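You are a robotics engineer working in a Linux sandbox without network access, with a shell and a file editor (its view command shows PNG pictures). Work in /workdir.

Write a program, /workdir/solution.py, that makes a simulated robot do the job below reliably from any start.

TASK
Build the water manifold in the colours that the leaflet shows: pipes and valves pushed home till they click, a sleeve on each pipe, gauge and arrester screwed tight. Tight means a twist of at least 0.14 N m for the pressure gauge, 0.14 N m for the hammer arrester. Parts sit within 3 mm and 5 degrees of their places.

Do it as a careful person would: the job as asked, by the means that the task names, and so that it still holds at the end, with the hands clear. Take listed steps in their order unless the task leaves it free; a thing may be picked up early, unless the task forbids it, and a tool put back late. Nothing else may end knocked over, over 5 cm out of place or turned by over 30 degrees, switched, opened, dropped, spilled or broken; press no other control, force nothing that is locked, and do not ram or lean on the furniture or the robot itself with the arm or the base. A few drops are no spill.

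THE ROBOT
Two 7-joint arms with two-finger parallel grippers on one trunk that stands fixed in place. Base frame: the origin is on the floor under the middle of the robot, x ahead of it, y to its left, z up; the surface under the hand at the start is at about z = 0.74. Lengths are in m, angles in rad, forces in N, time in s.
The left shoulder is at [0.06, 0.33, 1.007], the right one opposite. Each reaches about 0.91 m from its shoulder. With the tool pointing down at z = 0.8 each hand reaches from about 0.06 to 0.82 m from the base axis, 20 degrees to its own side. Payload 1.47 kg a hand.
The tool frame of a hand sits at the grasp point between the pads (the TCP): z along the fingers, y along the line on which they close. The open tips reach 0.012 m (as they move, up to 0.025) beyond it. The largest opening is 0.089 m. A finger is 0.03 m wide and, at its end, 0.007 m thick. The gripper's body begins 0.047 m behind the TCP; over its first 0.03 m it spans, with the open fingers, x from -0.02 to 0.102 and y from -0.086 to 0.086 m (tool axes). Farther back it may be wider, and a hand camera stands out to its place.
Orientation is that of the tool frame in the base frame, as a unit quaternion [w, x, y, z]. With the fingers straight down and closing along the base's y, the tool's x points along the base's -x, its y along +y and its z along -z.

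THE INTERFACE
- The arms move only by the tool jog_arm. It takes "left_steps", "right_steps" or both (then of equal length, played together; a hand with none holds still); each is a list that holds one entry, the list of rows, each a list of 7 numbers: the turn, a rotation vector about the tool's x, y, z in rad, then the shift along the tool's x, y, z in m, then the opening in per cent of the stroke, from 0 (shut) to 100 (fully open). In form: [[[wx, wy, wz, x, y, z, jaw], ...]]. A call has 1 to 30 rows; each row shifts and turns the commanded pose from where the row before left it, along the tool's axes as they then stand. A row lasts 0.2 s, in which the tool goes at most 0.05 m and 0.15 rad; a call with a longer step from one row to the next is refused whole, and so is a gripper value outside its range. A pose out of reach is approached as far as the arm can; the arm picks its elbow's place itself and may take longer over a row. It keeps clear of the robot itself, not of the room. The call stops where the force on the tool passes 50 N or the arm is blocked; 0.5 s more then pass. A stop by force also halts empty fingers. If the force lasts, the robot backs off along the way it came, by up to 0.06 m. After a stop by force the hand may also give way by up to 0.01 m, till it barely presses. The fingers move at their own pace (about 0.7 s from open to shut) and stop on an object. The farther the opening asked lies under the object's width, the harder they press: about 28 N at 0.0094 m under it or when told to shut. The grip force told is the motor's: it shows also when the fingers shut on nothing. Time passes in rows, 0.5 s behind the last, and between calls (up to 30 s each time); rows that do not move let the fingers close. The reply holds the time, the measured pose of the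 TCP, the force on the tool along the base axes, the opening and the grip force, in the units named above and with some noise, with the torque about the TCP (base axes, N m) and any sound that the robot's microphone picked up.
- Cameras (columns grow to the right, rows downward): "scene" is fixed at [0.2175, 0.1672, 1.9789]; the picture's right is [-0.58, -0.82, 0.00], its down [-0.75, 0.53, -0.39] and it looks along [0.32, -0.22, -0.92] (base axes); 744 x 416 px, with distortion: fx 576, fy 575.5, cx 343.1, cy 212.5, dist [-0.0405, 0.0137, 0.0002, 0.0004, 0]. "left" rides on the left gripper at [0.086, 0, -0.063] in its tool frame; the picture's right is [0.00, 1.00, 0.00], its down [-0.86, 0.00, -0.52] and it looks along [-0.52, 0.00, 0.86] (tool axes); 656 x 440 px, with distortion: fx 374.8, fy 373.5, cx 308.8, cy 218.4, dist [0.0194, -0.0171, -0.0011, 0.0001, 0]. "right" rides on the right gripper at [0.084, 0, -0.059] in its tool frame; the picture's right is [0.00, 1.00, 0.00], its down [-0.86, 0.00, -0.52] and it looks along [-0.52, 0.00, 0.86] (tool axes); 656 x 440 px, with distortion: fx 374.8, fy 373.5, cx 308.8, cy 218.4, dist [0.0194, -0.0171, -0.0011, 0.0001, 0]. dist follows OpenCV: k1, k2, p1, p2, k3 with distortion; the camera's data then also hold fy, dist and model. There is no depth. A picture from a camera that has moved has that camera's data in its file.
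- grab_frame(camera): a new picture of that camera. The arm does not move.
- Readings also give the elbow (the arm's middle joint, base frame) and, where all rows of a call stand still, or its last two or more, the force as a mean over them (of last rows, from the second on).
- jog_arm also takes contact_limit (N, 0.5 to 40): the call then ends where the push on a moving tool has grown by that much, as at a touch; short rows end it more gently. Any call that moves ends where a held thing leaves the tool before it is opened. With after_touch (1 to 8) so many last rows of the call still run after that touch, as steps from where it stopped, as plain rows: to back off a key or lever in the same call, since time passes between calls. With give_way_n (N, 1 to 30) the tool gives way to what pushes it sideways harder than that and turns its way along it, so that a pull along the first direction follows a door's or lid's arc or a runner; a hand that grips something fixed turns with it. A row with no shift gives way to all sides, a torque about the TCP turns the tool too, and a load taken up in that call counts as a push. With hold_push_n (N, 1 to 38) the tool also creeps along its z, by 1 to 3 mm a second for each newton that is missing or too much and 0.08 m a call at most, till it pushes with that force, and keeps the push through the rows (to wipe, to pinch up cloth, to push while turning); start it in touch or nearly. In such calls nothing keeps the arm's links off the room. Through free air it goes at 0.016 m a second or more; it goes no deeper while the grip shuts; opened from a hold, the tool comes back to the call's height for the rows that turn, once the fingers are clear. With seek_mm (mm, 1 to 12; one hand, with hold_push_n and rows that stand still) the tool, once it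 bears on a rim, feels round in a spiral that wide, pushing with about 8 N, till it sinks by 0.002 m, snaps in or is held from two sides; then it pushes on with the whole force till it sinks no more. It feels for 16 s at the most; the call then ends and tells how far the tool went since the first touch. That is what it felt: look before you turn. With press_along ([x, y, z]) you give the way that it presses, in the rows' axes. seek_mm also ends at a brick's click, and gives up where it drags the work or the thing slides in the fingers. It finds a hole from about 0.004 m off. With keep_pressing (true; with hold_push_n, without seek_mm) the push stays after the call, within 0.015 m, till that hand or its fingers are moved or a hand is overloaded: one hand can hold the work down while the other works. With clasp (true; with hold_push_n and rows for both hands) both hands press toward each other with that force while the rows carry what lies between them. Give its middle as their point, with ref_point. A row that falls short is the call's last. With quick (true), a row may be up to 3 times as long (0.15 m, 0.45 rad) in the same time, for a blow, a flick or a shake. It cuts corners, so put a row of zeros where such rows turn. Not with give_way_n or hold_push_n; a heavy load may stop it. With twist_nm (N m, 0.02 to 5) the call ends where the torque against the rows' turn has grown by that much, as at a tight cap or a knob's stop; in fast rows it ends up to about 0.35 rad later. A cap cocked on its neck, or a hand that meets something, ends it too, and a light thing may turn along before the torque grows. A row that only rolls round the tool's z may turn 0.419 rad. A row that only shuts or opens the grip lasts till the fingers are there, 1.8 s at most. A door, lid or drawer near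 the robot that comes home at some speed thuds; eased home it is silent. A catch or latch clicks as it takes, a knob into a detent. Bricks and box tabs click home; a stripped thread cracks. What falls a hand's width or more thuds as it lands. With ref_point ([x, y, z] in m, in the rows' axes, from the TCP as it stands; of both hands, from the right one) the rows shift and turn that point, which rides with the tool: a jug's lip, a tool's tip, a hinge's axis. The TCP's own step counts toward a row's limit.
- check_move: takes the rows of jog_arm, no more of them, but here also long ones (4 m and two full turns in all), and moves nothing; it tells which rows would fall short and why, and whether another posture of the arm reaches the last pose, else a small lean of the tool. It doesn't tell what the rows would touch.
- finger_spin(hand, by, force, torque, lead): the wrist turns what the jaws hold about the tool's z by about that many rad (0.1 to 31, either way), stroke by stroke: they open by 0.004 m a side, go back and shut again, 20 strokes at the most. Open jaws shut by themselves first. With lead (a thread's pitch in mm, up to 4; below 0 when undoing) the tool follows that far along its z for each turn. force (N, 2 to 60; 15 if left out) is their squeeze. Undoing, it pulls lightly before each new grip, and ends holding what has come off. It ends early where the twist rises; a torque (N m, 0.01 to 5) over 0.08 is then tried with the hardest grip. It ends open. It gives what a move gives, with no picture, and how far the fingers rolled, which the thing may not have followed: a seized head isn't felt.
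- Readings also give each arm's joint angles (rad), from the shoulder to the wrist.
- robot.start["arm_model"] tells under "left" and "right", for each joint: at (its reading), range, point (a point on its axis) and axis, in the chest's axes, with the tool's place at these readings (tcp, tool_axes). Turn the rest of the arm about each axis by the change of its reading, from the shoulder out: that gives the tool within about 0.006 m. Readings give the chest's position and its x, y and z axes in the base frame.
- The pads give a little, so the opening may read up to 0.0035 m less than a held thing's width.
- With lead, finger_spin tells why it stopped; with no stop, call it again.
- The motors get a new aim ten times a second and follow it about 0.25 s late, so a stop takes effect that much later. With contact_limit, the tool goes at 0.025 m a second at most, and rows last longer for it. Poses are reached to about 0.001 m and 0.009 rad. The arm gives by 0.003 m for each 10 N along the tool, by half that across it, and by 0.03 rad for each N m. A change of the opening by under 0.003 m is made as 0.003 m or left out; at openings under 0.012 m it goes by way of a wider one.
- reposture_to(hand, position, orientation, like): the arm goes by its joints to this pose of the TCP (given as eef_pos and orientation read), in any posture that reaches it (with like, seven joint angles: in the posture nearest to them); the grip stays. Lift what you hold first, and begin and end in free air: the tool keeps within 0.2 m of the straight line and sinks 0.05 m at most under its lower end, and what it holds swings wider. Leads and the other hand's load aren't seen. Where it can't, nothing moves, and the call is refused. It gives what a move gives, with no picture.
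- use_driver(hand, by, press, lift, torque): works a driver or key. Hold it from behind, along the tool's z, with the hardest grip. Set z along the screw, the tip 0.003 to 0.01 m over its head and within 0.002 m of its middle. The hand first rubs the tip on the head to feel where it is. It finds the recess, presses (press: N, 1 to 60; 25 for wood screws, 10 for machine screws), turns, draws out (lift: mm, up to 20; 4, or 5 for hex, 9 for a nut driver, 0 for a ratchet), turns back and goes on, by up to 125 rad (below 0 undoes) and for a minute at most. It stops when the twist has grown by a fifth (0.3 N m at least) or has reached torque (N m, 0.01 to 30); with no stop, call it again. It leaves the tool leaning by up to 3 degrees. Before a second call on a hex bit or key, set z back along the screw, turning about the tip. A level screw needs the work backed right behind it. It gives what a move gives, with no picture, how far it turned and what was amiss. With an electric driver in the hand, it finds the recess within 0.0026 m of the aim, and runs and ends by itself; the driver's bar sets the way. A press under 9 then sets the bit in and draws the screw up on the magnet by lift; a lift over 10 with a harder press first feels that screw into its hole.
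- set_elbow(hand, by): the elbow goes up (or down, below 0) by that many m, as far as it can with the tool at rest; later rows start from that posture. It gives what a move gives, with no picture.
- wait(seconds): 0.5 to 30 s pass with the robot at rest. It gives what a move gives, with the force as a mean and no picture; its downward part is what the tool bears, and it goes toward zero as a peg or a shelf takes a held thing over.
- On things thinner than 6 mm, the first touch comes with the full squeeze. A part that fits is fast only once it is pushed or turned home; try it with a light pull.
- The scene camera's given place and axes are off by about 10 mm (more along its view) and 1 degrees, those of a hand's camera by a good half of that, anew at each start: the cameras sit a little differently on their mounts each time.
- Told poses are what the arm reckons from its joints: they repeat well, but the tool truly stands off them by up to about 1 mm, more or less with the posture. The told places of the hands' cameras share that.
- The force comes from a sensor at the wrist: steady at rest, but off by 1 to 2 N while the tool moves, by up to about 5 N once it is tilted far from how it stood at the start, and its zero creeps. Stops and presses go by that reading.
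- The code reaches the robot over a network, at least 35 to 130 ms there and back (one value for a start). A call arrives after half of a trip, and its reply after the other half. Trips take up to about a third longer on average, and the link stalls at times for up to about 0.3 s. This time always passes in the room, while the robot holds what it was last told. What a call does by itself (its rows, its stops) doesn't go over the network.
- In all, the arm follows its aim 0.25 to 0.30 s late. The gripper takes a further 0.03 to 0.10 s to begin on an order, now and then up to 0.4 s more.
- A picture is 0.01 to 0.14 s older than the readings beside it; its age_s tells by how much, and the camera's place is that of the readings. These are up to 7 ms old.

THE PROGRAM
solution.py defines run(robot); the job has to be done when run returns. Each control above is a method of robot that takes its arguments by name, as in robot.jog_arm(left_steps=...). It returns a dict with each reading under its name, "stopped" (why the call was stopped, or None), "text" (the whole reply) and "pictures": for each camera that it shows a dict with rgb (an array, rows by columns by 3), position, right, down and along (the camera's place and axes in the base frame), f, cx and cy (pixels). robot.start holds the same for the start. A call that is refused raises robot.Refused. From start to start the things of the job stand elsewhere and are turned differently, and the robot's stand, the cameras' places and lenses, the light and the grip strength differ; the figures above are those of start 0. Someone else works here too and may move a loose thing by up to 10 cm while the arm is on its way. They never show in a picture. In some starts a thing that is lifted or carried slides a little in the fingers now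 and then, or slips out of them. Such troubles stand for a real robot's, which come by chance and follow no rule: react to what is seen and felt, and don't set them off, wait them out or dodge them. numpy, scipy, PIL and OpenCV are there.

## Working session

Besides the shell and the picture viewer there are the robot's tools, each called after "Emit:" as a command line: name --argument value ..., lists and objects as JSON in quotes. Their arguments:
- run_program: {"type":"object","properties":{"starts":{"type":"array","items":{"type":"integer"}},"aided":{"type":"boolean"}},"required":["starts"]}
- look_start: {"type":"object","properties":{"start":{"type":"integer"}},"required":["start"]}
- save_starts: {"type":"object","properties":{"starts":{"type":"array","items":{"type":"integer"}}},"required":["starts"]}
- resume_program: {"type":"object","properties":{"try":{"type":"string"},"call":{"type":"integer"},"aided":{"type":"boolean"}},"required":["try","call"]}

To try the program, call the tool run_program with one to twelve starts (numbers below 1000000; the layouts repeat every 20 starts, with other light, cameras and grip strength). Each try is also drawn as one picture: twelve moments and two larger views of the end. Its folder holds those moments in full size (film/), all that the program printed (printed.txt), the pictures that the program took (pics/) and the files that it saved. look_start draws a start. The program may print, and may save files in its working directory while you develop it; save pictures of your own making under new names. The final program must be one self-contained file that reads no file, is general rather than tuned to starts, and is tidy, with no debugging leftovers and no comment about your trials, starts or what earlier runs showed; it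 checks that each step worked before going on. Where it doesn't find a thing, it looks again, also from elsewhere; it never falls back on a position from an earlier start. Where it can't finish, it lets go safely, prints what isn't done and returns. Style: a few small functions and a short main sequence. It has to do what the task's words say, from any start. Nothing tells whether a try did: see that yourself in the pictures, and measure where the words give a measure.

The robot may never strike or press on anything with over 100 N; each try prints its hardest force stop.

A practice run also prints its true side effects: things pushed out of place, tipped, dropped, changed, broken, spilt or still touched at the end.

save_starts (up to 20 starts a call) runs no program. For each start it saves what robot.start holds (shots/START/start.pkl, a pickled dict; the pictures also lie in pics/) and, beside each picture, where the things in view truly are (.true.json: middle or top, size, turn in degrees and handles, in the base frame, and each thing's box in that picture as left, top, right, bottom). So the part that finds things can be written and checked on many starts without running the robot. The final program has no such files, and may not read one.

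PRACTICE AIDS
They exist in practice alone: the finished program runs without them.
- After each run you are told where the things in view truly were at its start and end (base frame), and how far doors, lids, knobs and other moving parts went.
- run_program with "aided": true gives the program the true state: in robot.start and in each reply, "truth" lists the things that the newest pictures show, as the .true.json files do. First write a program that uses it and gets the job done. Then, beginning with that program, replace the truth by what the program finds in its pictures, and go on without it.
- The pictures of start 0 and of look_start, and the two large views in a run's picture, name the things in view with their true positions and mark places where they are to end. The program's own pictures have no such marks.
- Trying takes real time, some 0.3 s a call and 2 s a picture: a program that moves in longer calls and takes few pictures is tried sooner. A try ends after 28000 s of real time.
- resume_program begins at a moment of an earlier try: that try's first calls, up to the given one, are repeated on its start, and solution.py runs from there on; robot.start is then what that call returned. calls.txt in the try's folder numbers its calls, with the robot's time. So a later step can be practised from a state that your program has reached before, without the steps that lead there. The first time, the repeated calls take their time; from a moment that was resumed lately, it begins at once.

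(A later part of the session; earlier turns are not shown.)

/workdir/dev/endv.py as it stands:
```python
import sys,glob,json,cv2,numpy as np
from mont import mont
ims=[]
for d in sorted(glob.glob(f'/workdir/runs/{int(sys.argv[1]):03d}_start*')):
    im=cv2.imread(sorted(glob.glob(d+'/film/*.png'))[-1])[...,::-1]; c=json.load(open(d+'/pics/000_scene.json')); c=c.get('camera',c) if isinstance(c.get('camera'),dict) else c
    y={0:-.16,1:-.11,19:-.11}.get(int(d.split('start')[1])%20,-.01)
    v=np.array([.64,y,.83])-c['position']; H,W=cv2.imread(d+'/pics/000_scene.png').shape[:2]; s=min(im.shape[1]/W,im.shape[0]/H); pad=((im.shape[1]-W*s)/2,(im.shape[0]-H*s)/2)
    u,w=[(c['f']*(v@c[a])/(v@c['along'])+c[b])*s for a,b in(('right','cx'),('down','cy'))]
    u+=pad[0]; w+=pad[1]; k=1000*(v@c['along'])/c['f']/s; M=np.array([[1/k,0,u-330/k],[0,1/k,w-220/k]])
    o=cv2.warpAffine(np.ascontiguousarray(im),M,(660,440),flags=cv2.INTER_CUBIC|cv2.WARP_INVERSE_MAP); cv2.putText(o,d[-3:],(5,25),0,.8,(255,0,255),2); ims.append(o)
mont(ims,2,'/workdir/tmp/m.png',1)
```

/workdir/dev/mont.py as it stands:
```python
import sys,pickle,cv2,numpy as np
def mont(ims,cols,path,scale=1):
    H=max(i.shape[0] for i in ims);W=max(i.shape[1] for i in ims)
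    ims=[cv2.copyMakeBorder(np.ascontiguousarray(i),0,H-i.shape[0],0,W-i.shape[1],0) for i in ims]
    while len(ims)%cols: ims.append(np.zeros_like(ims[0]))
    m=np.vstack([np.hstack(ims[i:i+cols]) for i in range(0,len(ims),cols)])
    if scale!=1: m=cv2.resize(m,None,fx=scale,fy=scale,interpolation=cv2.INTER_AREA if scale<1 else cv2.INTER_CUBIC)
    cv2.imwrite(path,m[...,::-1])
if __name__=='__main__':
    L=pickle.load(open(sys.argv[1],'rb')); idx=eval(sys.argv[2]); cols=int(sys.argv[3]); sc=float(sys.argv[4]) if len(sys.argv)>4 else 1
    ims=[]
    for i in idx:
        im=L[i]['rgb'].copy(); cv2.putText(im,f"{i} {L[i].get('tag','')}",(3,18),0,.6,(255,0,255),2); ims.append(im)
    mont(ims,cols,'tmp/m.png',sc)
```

Emit:
run_program --starts '[317,318,315,312,319,302]'

```text
start 317: the program ran to its end; ended at 1926 s after 1099 calls; force stops 0; side effects: none; picture: runs/021_start317/film.png
truly, at the start (base frame, m): marker sleeve middle [0.795, 0.189, 0.75], turned -77.0 degrees; marker sleeve middle [0.38, 0.355, 0.75], turned -89.0 degrees; marker sleeve middle [0.476, 0.161, 0.75], turned -18.0 degrees; marker sleeve middle [0.74, 0.407, 0.75], turned 81.0 degrees; marker sleeve middle [0.698, 0.343, 0.75], turned -176.0 degrees; marker sleeve middle [0.833, 0.512, 0.75], turned -69.0 degrees; pipe stub middle [0.566, 0.374, 0.793], turned -89.0 degrees; pipe stub middle [0.567, 0.327, 0.793], turned -89.0 degrees; pipe stub middle [0.568, 0.279, 0.793], turned -89.0 degrees; pipe stub middle [0.622, 0.375, 0.793], turned -89.0 degrees; pipe stub middle [0.623, 0.327, 0.793], turned -89.0 degrees; pipe stub middle [0.624, 0.28, 0.793], turned -89.0 degrees; shut-off valve middle [0.653, -0.357, 0.751], turned 144.0 degrees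; shut-off valve middle [0.436, -0.18, 0.751], turned 61.0 degrees; shut-off valve middle [0.695, -0.215, 0.751], turned 64.0 degrees; shut-off valve middle [0.543, -0.302, 0.751], turned 96.0 degrees
truly, at the end (base frame, m): marker sleeve middle [0.595, 0.129, 0.835], turned -72.0 degrees; marker sleeve middle [0.685, 0.01, 0.835], turned 31.0 degrees; marker sleeve middle [0.595, 0.01, 0.835], turned -28.0 degrees; marker sleeve middle [0.685, 0.13, 0.835], turned 14.0 degrees; marker sleeve middle [0.685, 0.07, 0.835], turned 147.0 degrees; marker sleeve middle [0.595, 0.07, 0.835], turned -160.0 degrees; pipe stub middle [0.595, 0.13, 0.846], turned 180.0 degrees; pipe stub middle [0.595, 0.07, 0.846], turned -55.0 degrees; pipe stub middle [0.685, 0.13, 0.846], turned -163.0 degrees; shut-off valve middle [0.587, 0.01, 0.902], turned -90.0 degrees; shut-off valve middle [0.587, 0.13, 0.902], turned -90.0 degrees; shut-off valve middle [0.587, 0.07, 0.902], turned -90.0 degrees; shut-off valve middle [0.677, 0.07, 0.902], turned -90.0 degrees; shut-off valve middle [0.677, 0.13, 0.902], turned -89.0 degrees; shut-off valve middle [0.677, 0.01, 0.902], turned -91.0 degrees; pressure gauge middle [0.595, -0.065, 0.824], turned 7.0 degrees
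gauge: it slipped out of the fingers
red valve: it slipped out of the fingers
The manifold is built.

start 318: the program ran to its end; ended at 2090 s after 1143 calls; force stops 0; side effects: none; picture: runs/021_start318/film.png
truly, at the start (base frame, m): marker sleeve middle [0.471, 0.399, 0.75], turned 26.0 degrees; marker sleeve middle [0.736, 0.429, 0.75], turned 159.0 degrees; marker sleeve middle [0.707, 0.313, 0.75], turned 142.0 degrees; marker sleeve middle [0.861, 0.299, 0.75], turned 136.0 degrees; marker sleeve middle [0.775, 0.074, 0.75], turned 109.0 degrees; marker sleeve middle [0.581, 0.425, 0.75], turned -50.0 degrees; pipe stub middle [0.539, 0.257, 0.793], turned -85.0 degrees; pipe stub middle [0.543, 0.209, 0.793], turned -85.0 degrees; pipe stub middle [0.548, 0.161, 0.793], turned -85.0 degrees; pipe stub middle [0.595, 0.262, 0.793], turned -85.0 degrees; pipe stub middle [0.599, 0.214, 0.793], turned -85.0 degrees; pipe stub middle [0.603, 0.167, 0.793], turned -85.0 degrees; shut-off valve middle [0.58, -0.343, 0.751], turned 50.0 degrees; shut-off valve middle [0.43, -0.379, 0.751], turned 82.0 degrees; shut-off valve middle [0.489, -0.496, 0.751], turned 47.0 degrees; shut-off valve middle [0.486, -0.103, 0.751], turned 47.0 degrees
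truly, at the end (base frame, m): marker sleeve middle [0.595, 0.03, 0.835], turned 2.0 degrees; marker sleeve middle [0.595, -0.03, 0.835], turned 83.0 degrees; marker sleeve middle [0.595, -0.09, 0.835], turned 78.0 degrees; marker sleeve middle [0.685, 0.03, 0.835], turned 115.0 degrees; marker sleeve middle [0.685, -0.03, 0.835], turned 86.0 degrees; marker sleeve middle [0.685, -0.09, 0.835], turned -41.0 degrees; pipe stub middle [0.595, 0.03, 0.846], turned -29.0 degrees; pipe stub middle [0.595, -0.03, 0.846], turned -62.0 degrees; pipe stub middle [0.595, -0.09, 0.846], turned -123.0 degrees; pipe stub middle [0.685, 0.03, 0.846], turned -53.0 degrees; pipe stub middle [0.685, -0.03, 0.846], turned -20.0 degrees; shut-off valve middle [0.587, 0.03, 0.902], turned -90.0 degrees; shut-off valve middle [0.587, -0.03, 0.902], turned -91.0 degrees; shut-off valve middle [0.587, -0.09, 0.902], turned -91.0 degrees; shut-off valve middle [0.677, 0.03, 0.902], turned -91.0 degrees; shut-off valve middle [0.677, -0.09, 0.902], turned -91.0 degrees
arrester: it slipped out of the fingers
green sleeve: it slipped out of the fingers
blue valve: it slipped out of the fingers
The manifold is built.

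start 315: the program ran to its end; ended at 1868 s after 1015 calls; force stops 0; side effects: none; picture: runs/021_start315/film.png
truly, at the start (base frame, m): marker sleeve middle [0.503, 0.512, 0.75], turned -40.0 degrees; marker sleeve middle [0.664, 0.24, 0.75], turned 100.0 degrees; marker sleeve middle [0.588, 0.529, 0.75], turned 151.0 degrees; marker sleeve middle [0.801, 0.173, 0.75], turned -177.0 degrees; marker sleeve middle [0.806, 0.217, 0.75], turned 71.0 degrees; marker sleeve middle [0.755, 0.232, 0.75], turned -121.0 degrees; pipe stub middle [0.45, 0.362, 0.793], turned -62.0 degrees; pipe stub middle [0.472, 0.32, 0.793], turned -62.0 degrees; pipe stub middle [0.495, 0.278, 0.793], turned -62.0 degrees; pipe stub middle [0.499, 0.389, 0.793], turned -62.0 degrees; pipe stub middle [0.522, 0.346, 0.793], turned -62.0 degrees; pipe stub middle [0.544, 0.304, 0.793], turned -62.0 degrees; shut-off valve middle [0.754, 0.084, 0.753], turned 138.0 degrees; shut-off valve middle [0.731, -0.153, 0.751], turned -179.0 degrees; shut-off valve middle [0.602, -0.152, 0.753], turned 88.0 degrees; shut-off valve middle [0.483, -0.021, 0.751], turned -7.0 degrees
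truly, at the end (base frame, m): marker sleeve middle [0.595, 0.13, 0.835], turned -144.0 degrees; marker sleeve middle [0.595, 0.07, 0.835], turned -9.0 degrees; marker sleeve middle [0.595, 0.01, 0.835], turned 73.0 degrees; marker sleeve middle [0.685, 0.13, 0.835], turned -156.0 degrees; marker sleeve middle [0.685, 0.07, 0.835], turned 73.0 degrees; marker sleeve middle [0.685, 0.01, 0.835], turned 168.0 degrees; pipe stub middle [0.595, 0.13, 0.846], turned -25.0 degrees; pipe stub middle [0.595, 0.07, 0.846], turned -74.0 degrees; pipe stub middle [0.685, 0.13, 0.846], turned -91.0 degrees; pipe stub middle [0.685, 0.07, 0.846], turned -78.0 degrees; shut-off valve middle [0.587, 0.13, 0.902], turned -91.0 degrees; shut-off valve middle [0.587, 0.07, 0.902], turned -90.0 degrees; shut-off valve middle [0.587, 0.01, 0.902], turned -90.0 degrees; shut-off valve middle [0.677, 0.13, 0.902], turned -91.0 degrees; shut-off valve middle [0.677, 0.01, 0.902], turned -90.0 degrees; shut-off valve middle [0.677, 0.07, 0.902], turned -91.0 degrees
The manifold is built.

start 312: the program ran to its end; ended at 1729 s after 899 calls; force stops 0; side effects: none; picture: runs/021_start312/film.png
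truly, at the start (base frame, m): marker sleeve middle [0.778, 0.264, 0.75], turned -36.0 degrees; marker sleeve middle [0.74, 0.325, 0.75], turned -121.0 degrees; marker sleeve middle [0.472, 0.053, 0.75], turned 109.0 degrees; marker sleeve middle [0.671, 0.408, 0.75], turned 14.0 degrees; marker sleeve middle [0.491, 0.156, 0.75], turned -166.0 degrees; marker sleeve middle [0.676, 0.498, 0.75], turned -137.0 degrees; pipe stub middle [0.54, 0.392, 0.793], turned -87.0 degrees; pipe stub middle [0.543, 0.344, 0.793], turned -87.0 degrees; pipe stub middle [0.546, 0.296, 0.793], turned -87.0 degrees; pipe stub middle [0.596, 0.395, 0.793], turned -87.0 degrees; pipe stub middle [0.599, 0.347, 0.793], turned -87.0 degrees; pipe stub middle [0.602, 0.299, 0.793], turned -87.0 degrees; shut-off valve middle [0.419, -0.079, 0.751], turned -81.0 degrees; shut-off valve middle [0.747, -0.403, 0.751], turned 141.0 degrees; shut-off valve middle [0.601, -0.185, 0.751], turned 95.0 degrees; shut-off valve middle [0.449, -0.338, 0.751], turned -165.0 degrees
truly, at the end (base frame, m): marker sleeve middle [0.685, 0.13, 0.835], turned -45.0 degrees; marker sleeve middle [0.685, 0.01, 0.835], turned -171.0 degrees; marker sleeve middle [0.595, 0.01, 0.835], turned 87.0 degrees; marker sleeve middle [0.595, 0.13, 0.835], turned -18.0 degrees; marker sleeve middle [0.685, 0.07, 0.835], turned -138.0 degrees; marker sleeve middle [0.595, 0.07, 0.835], turned 171.0 degrees; pipe stub middle [0.595, 0.13, 0.846], turned 170.0 degrees; pipe stub middle [0.595, 0.07, 0.846], turned -62.0 degrees; shut-off valve middle [0.587, 0.13, 0.902], turned -91.0 degrees; shut-off valve middle [0.587, 0.01, 0.902], turned -90.0 degrees; shut-off valve middle [0.587, 0.07, 0.902], turned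 -90.0 degrees; shut-off valve middle [0.677, 0.01, 0.902], turned -90.0 degrees; shut-off valve middle [0.677, 0.13, 0.902], turned -89.0 degrees; shut-off valve middle [0.677, 0.07, 0.902], turned -90.0 degrees; pressure gauge middle [0.595, -0.065, 0.824], turned 154.0 degrees; hammer arrester middle [0.685, -0.065, 0.853], turned 171.0 degrees
The manifold is built.

start 319: the program ran to its end; ended at 2063 s after 1138 calls; force stops 0; side effects: none; picture: runs/021_start319/film.png
truly, at the start (base frame, m): marker sleeve middle [0.417, -0.105, 0.75], turned 107.0 degrees; marker sleeve middle [0.442, 0.317, 0.75], turned 44.0 degrees; marker sleeve middle [0.795, -0.105, 0.75], turned 8.0 degrees; marker sleeve middle [0.731, 0.298, 0.75], turned 89.0 degrees; marker sleeve middle [0.743, 0.375, 0.75], turned 94.0 degrees; marker sleeve middle [0.788, 0.067, 0.75], turned 110.0 degrees; pipe stub middle [0.559, 0.234, 0.793], turned -96.0 degrees; pipe stub middle [0.554, 0.186, 0.793], turned -96.0 degrees; pipe stub middle [0.549, 0.138, 0.793], turned -96.0 degrees; pipe stub middle [0.615, 0.228, 0.793], turned -96.0 degrees; pipe stub middle [0.61, 0.18, 0.793], turned -96.0 degrees; pipe stub middle [0.605, 0.132, 0.793], turned -96.0 degrees; shut-off valve middle [0.531, -0.279, 0.753], turned -9.0 degrees; shut-off valve middle [0.388, -0.229, 0.751], turned 161.0 degrees; shut-off valve middle [0.426, -0.345, 0.751], turned 19.0 degrees; shut-off valve middle [0.755, -0.387, 0.751], turned 61.0 degrees
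truly, at the end (base frame, m): marker sleeve middle [0.685, -0.02, 0.835], turned 117.0 degrees; marker sleeve middle [0.595, -0.08, 0.835], turned 14.0 degrees; marker sleeve middle [0.595, -0.14, 0.835], turned -29.0 degrees; marker sleeve middle [0.595, -0.021, 0.835], turned 39.0 degrees; marker sleeve middle [0.685, -0.08, 0.835], turned 14.0 degrees; marker sleeve middle [0.685, -0.141, 0.835], turned 60.0 degrees; pipe stub middle [0.685, -0.02, 0.846], turned -60.0 degrees; shut-off valve middle [0.587, -0.08, 0.902], turned -90.0 degrees; shut-off valve middle [0.587, -0.02, 0.902], turned -91.0 degrees; shut-off valve middle [0.587, -0.14, 0.902], turned -90.0 degrees; shut-off valve middle [0.677, -0.08, 0.902], turned -90.0 degrees; shut-off valve middle [0.677, -0.14, 0.902], turned -90.0 degrees; shut-off valve middle [0.677, -0.02, 0.902], turned -89.0 degrees; pressure gauge middle [0.595, -0.215, 0.824], turned -21.0 degrees; hammer arrester middle [0.685, -0.215, 0.853], turned 98.0 degrees
arrester: the fingers met something
red valve: it slipped out of the fingers
blue valve: it slipped out of the fingers
blue valve: it slipped out of the fingers
The manifold is built.

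start 302: the program ran to its end; ended at 2429 s after 1439 calls; force stops 0; side effects: none; picture: runs/021_start302/film.png
truly, at the start (base frame, m): marker sleeve middle [0.775, -0.077, 0.75], turned 119.0 degrees; marker sleeve middle [0.446, 0.274, 0.75], turned 17.0 degrees; marker sleeve middle [0.614, 0.162, 0.75], turned 75.0 degrees; marker sleeve middle [0.737, 0.188, 0.75], turned 120.0 degrees; marker sleeve middle [0.727, 0.247, 0.75], turned 144.0 degrees; marker sleeve middle [0.687, 0.165, 0.75], turned 8.0 degrees; pipe stub middle [0.537, 0.325, 0.793], turned -91.0 degrees; pipe stub middle [0.535, 0.277, 0.793], turned -91.0 degrees; pipe stub middle [0.534, 0.229, 0.793], turned -91.0 degrees; pipe stub middle [0.592, 0.324, 0.793], turned -91.0 degrees; pipe stub middle [0.591, 0.276, 0.793], turned -91.0 degrees; pipe stub middle [0.59, 0.228, 0.793], turned -91.0 degrees; shut-off valve middle [0.391, -0.294, 0.751], turned -31.0 degrees; shut-off valve middle [0.569, -0.27, 0.751], turned 155.0 degrees; shut-off valve middle [0.858, -0.316, 0.751], turned -124.0 degrees; shut-off valve middle [0.909, -0.46, 0.751], turned 70.0 degrees
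truly, at the end (base frame, m): marker sleeve middle [0.685, 0.03, 0.835], turned 153.0 degrees; marker sleeve middle [0.595, -0.03, 0.835], turned -127.0 degrees; marker sleeve middle [0.595, -0.09, 0.835], turned -91.0 degrees; marker sleeve middle [0.595, 0.03, 0.835], turned 109.0 degrees; marker sleeve middle [0.685, -0.03, 0.835], turned 162.0 degrees; marker sleeve middle [0.685, -0.09, 0.835], turned -19.0 degrees; pipe stub middle [0.595, 0.03, 0.846], turned -47.0 degrees; pipe stub middle [0.595, -0.03, 0.846], turned -90.0 degrees; pipe stub middle [0.595, -0.09, 0.846], turned -126.0 degrees; pipe stub middle [0.685, 0.03, 0.846], turned -58.0 degrees; pipe stub middle [0.685, -0.09, 0.846], turned -108.0 degrees; shut-off valve middle [0.587, -0.03, 0.902], turned -91.0 degrees; shut-off valve middle [0.587, 0.03, 0.902], turned -91.0 degrees; shut-off valve middle [0.587, -0.09, 0.902], turned -90.0 degrees; shut-off valve middle [0.677, -0.09, 0.902], turned -91.0 degrees; shut-off valve middle [0.677, 0.03, 0.902], turned -90.0 degrees
arrester: it slipped out of the fingers
green sleeve: it slipped out of the fingers
red valve: it slipped out of the fingers
red valve: it slipped out of the fingers
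red valve: it was not found
red valve: it slipped out of the fingers
red valve: it slipped out of the fingers
blue valve: it sits badly in the fingers
The manifold is built.
```

```bash
cd /workdir; (cd dev; python3 endv.py 21); md5sum solution.py runs/02[01]_start*/solution.py | cut -c1-8 | sort | uniq -c; cat runs/02[01]_start*/printed.txt | sed 's/^[a-z ]*: //' | sort | uniq -c; grep -l slipped runs/02[01]_start*/printed.txt | wc -l
```

```text
     13 78acd7c0
     12 The manifold is built.
      1 it is not where it was
      2 it sits badly in the fingers
     22 it slipped out of the fingers
      1 it was not found
      1 the fingers did not close on it
      1 the fingers met something
      1 the place is out of reach
6
```

View /workdir/tmp/m.png

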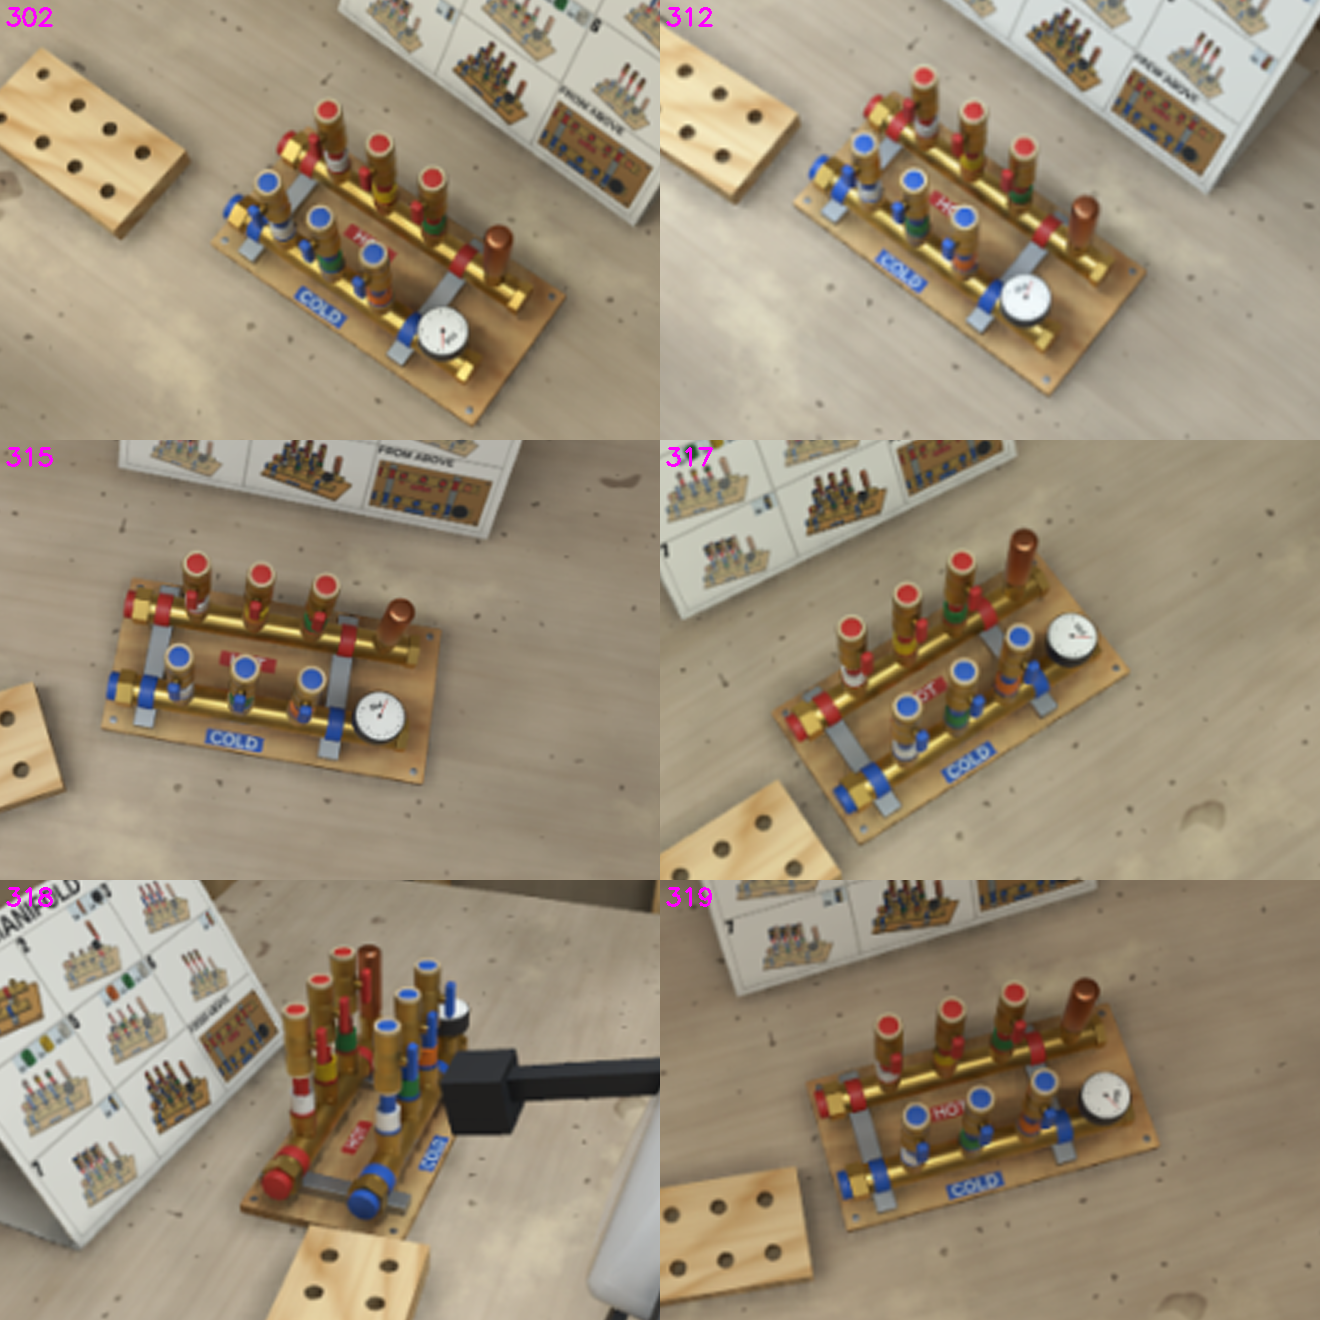

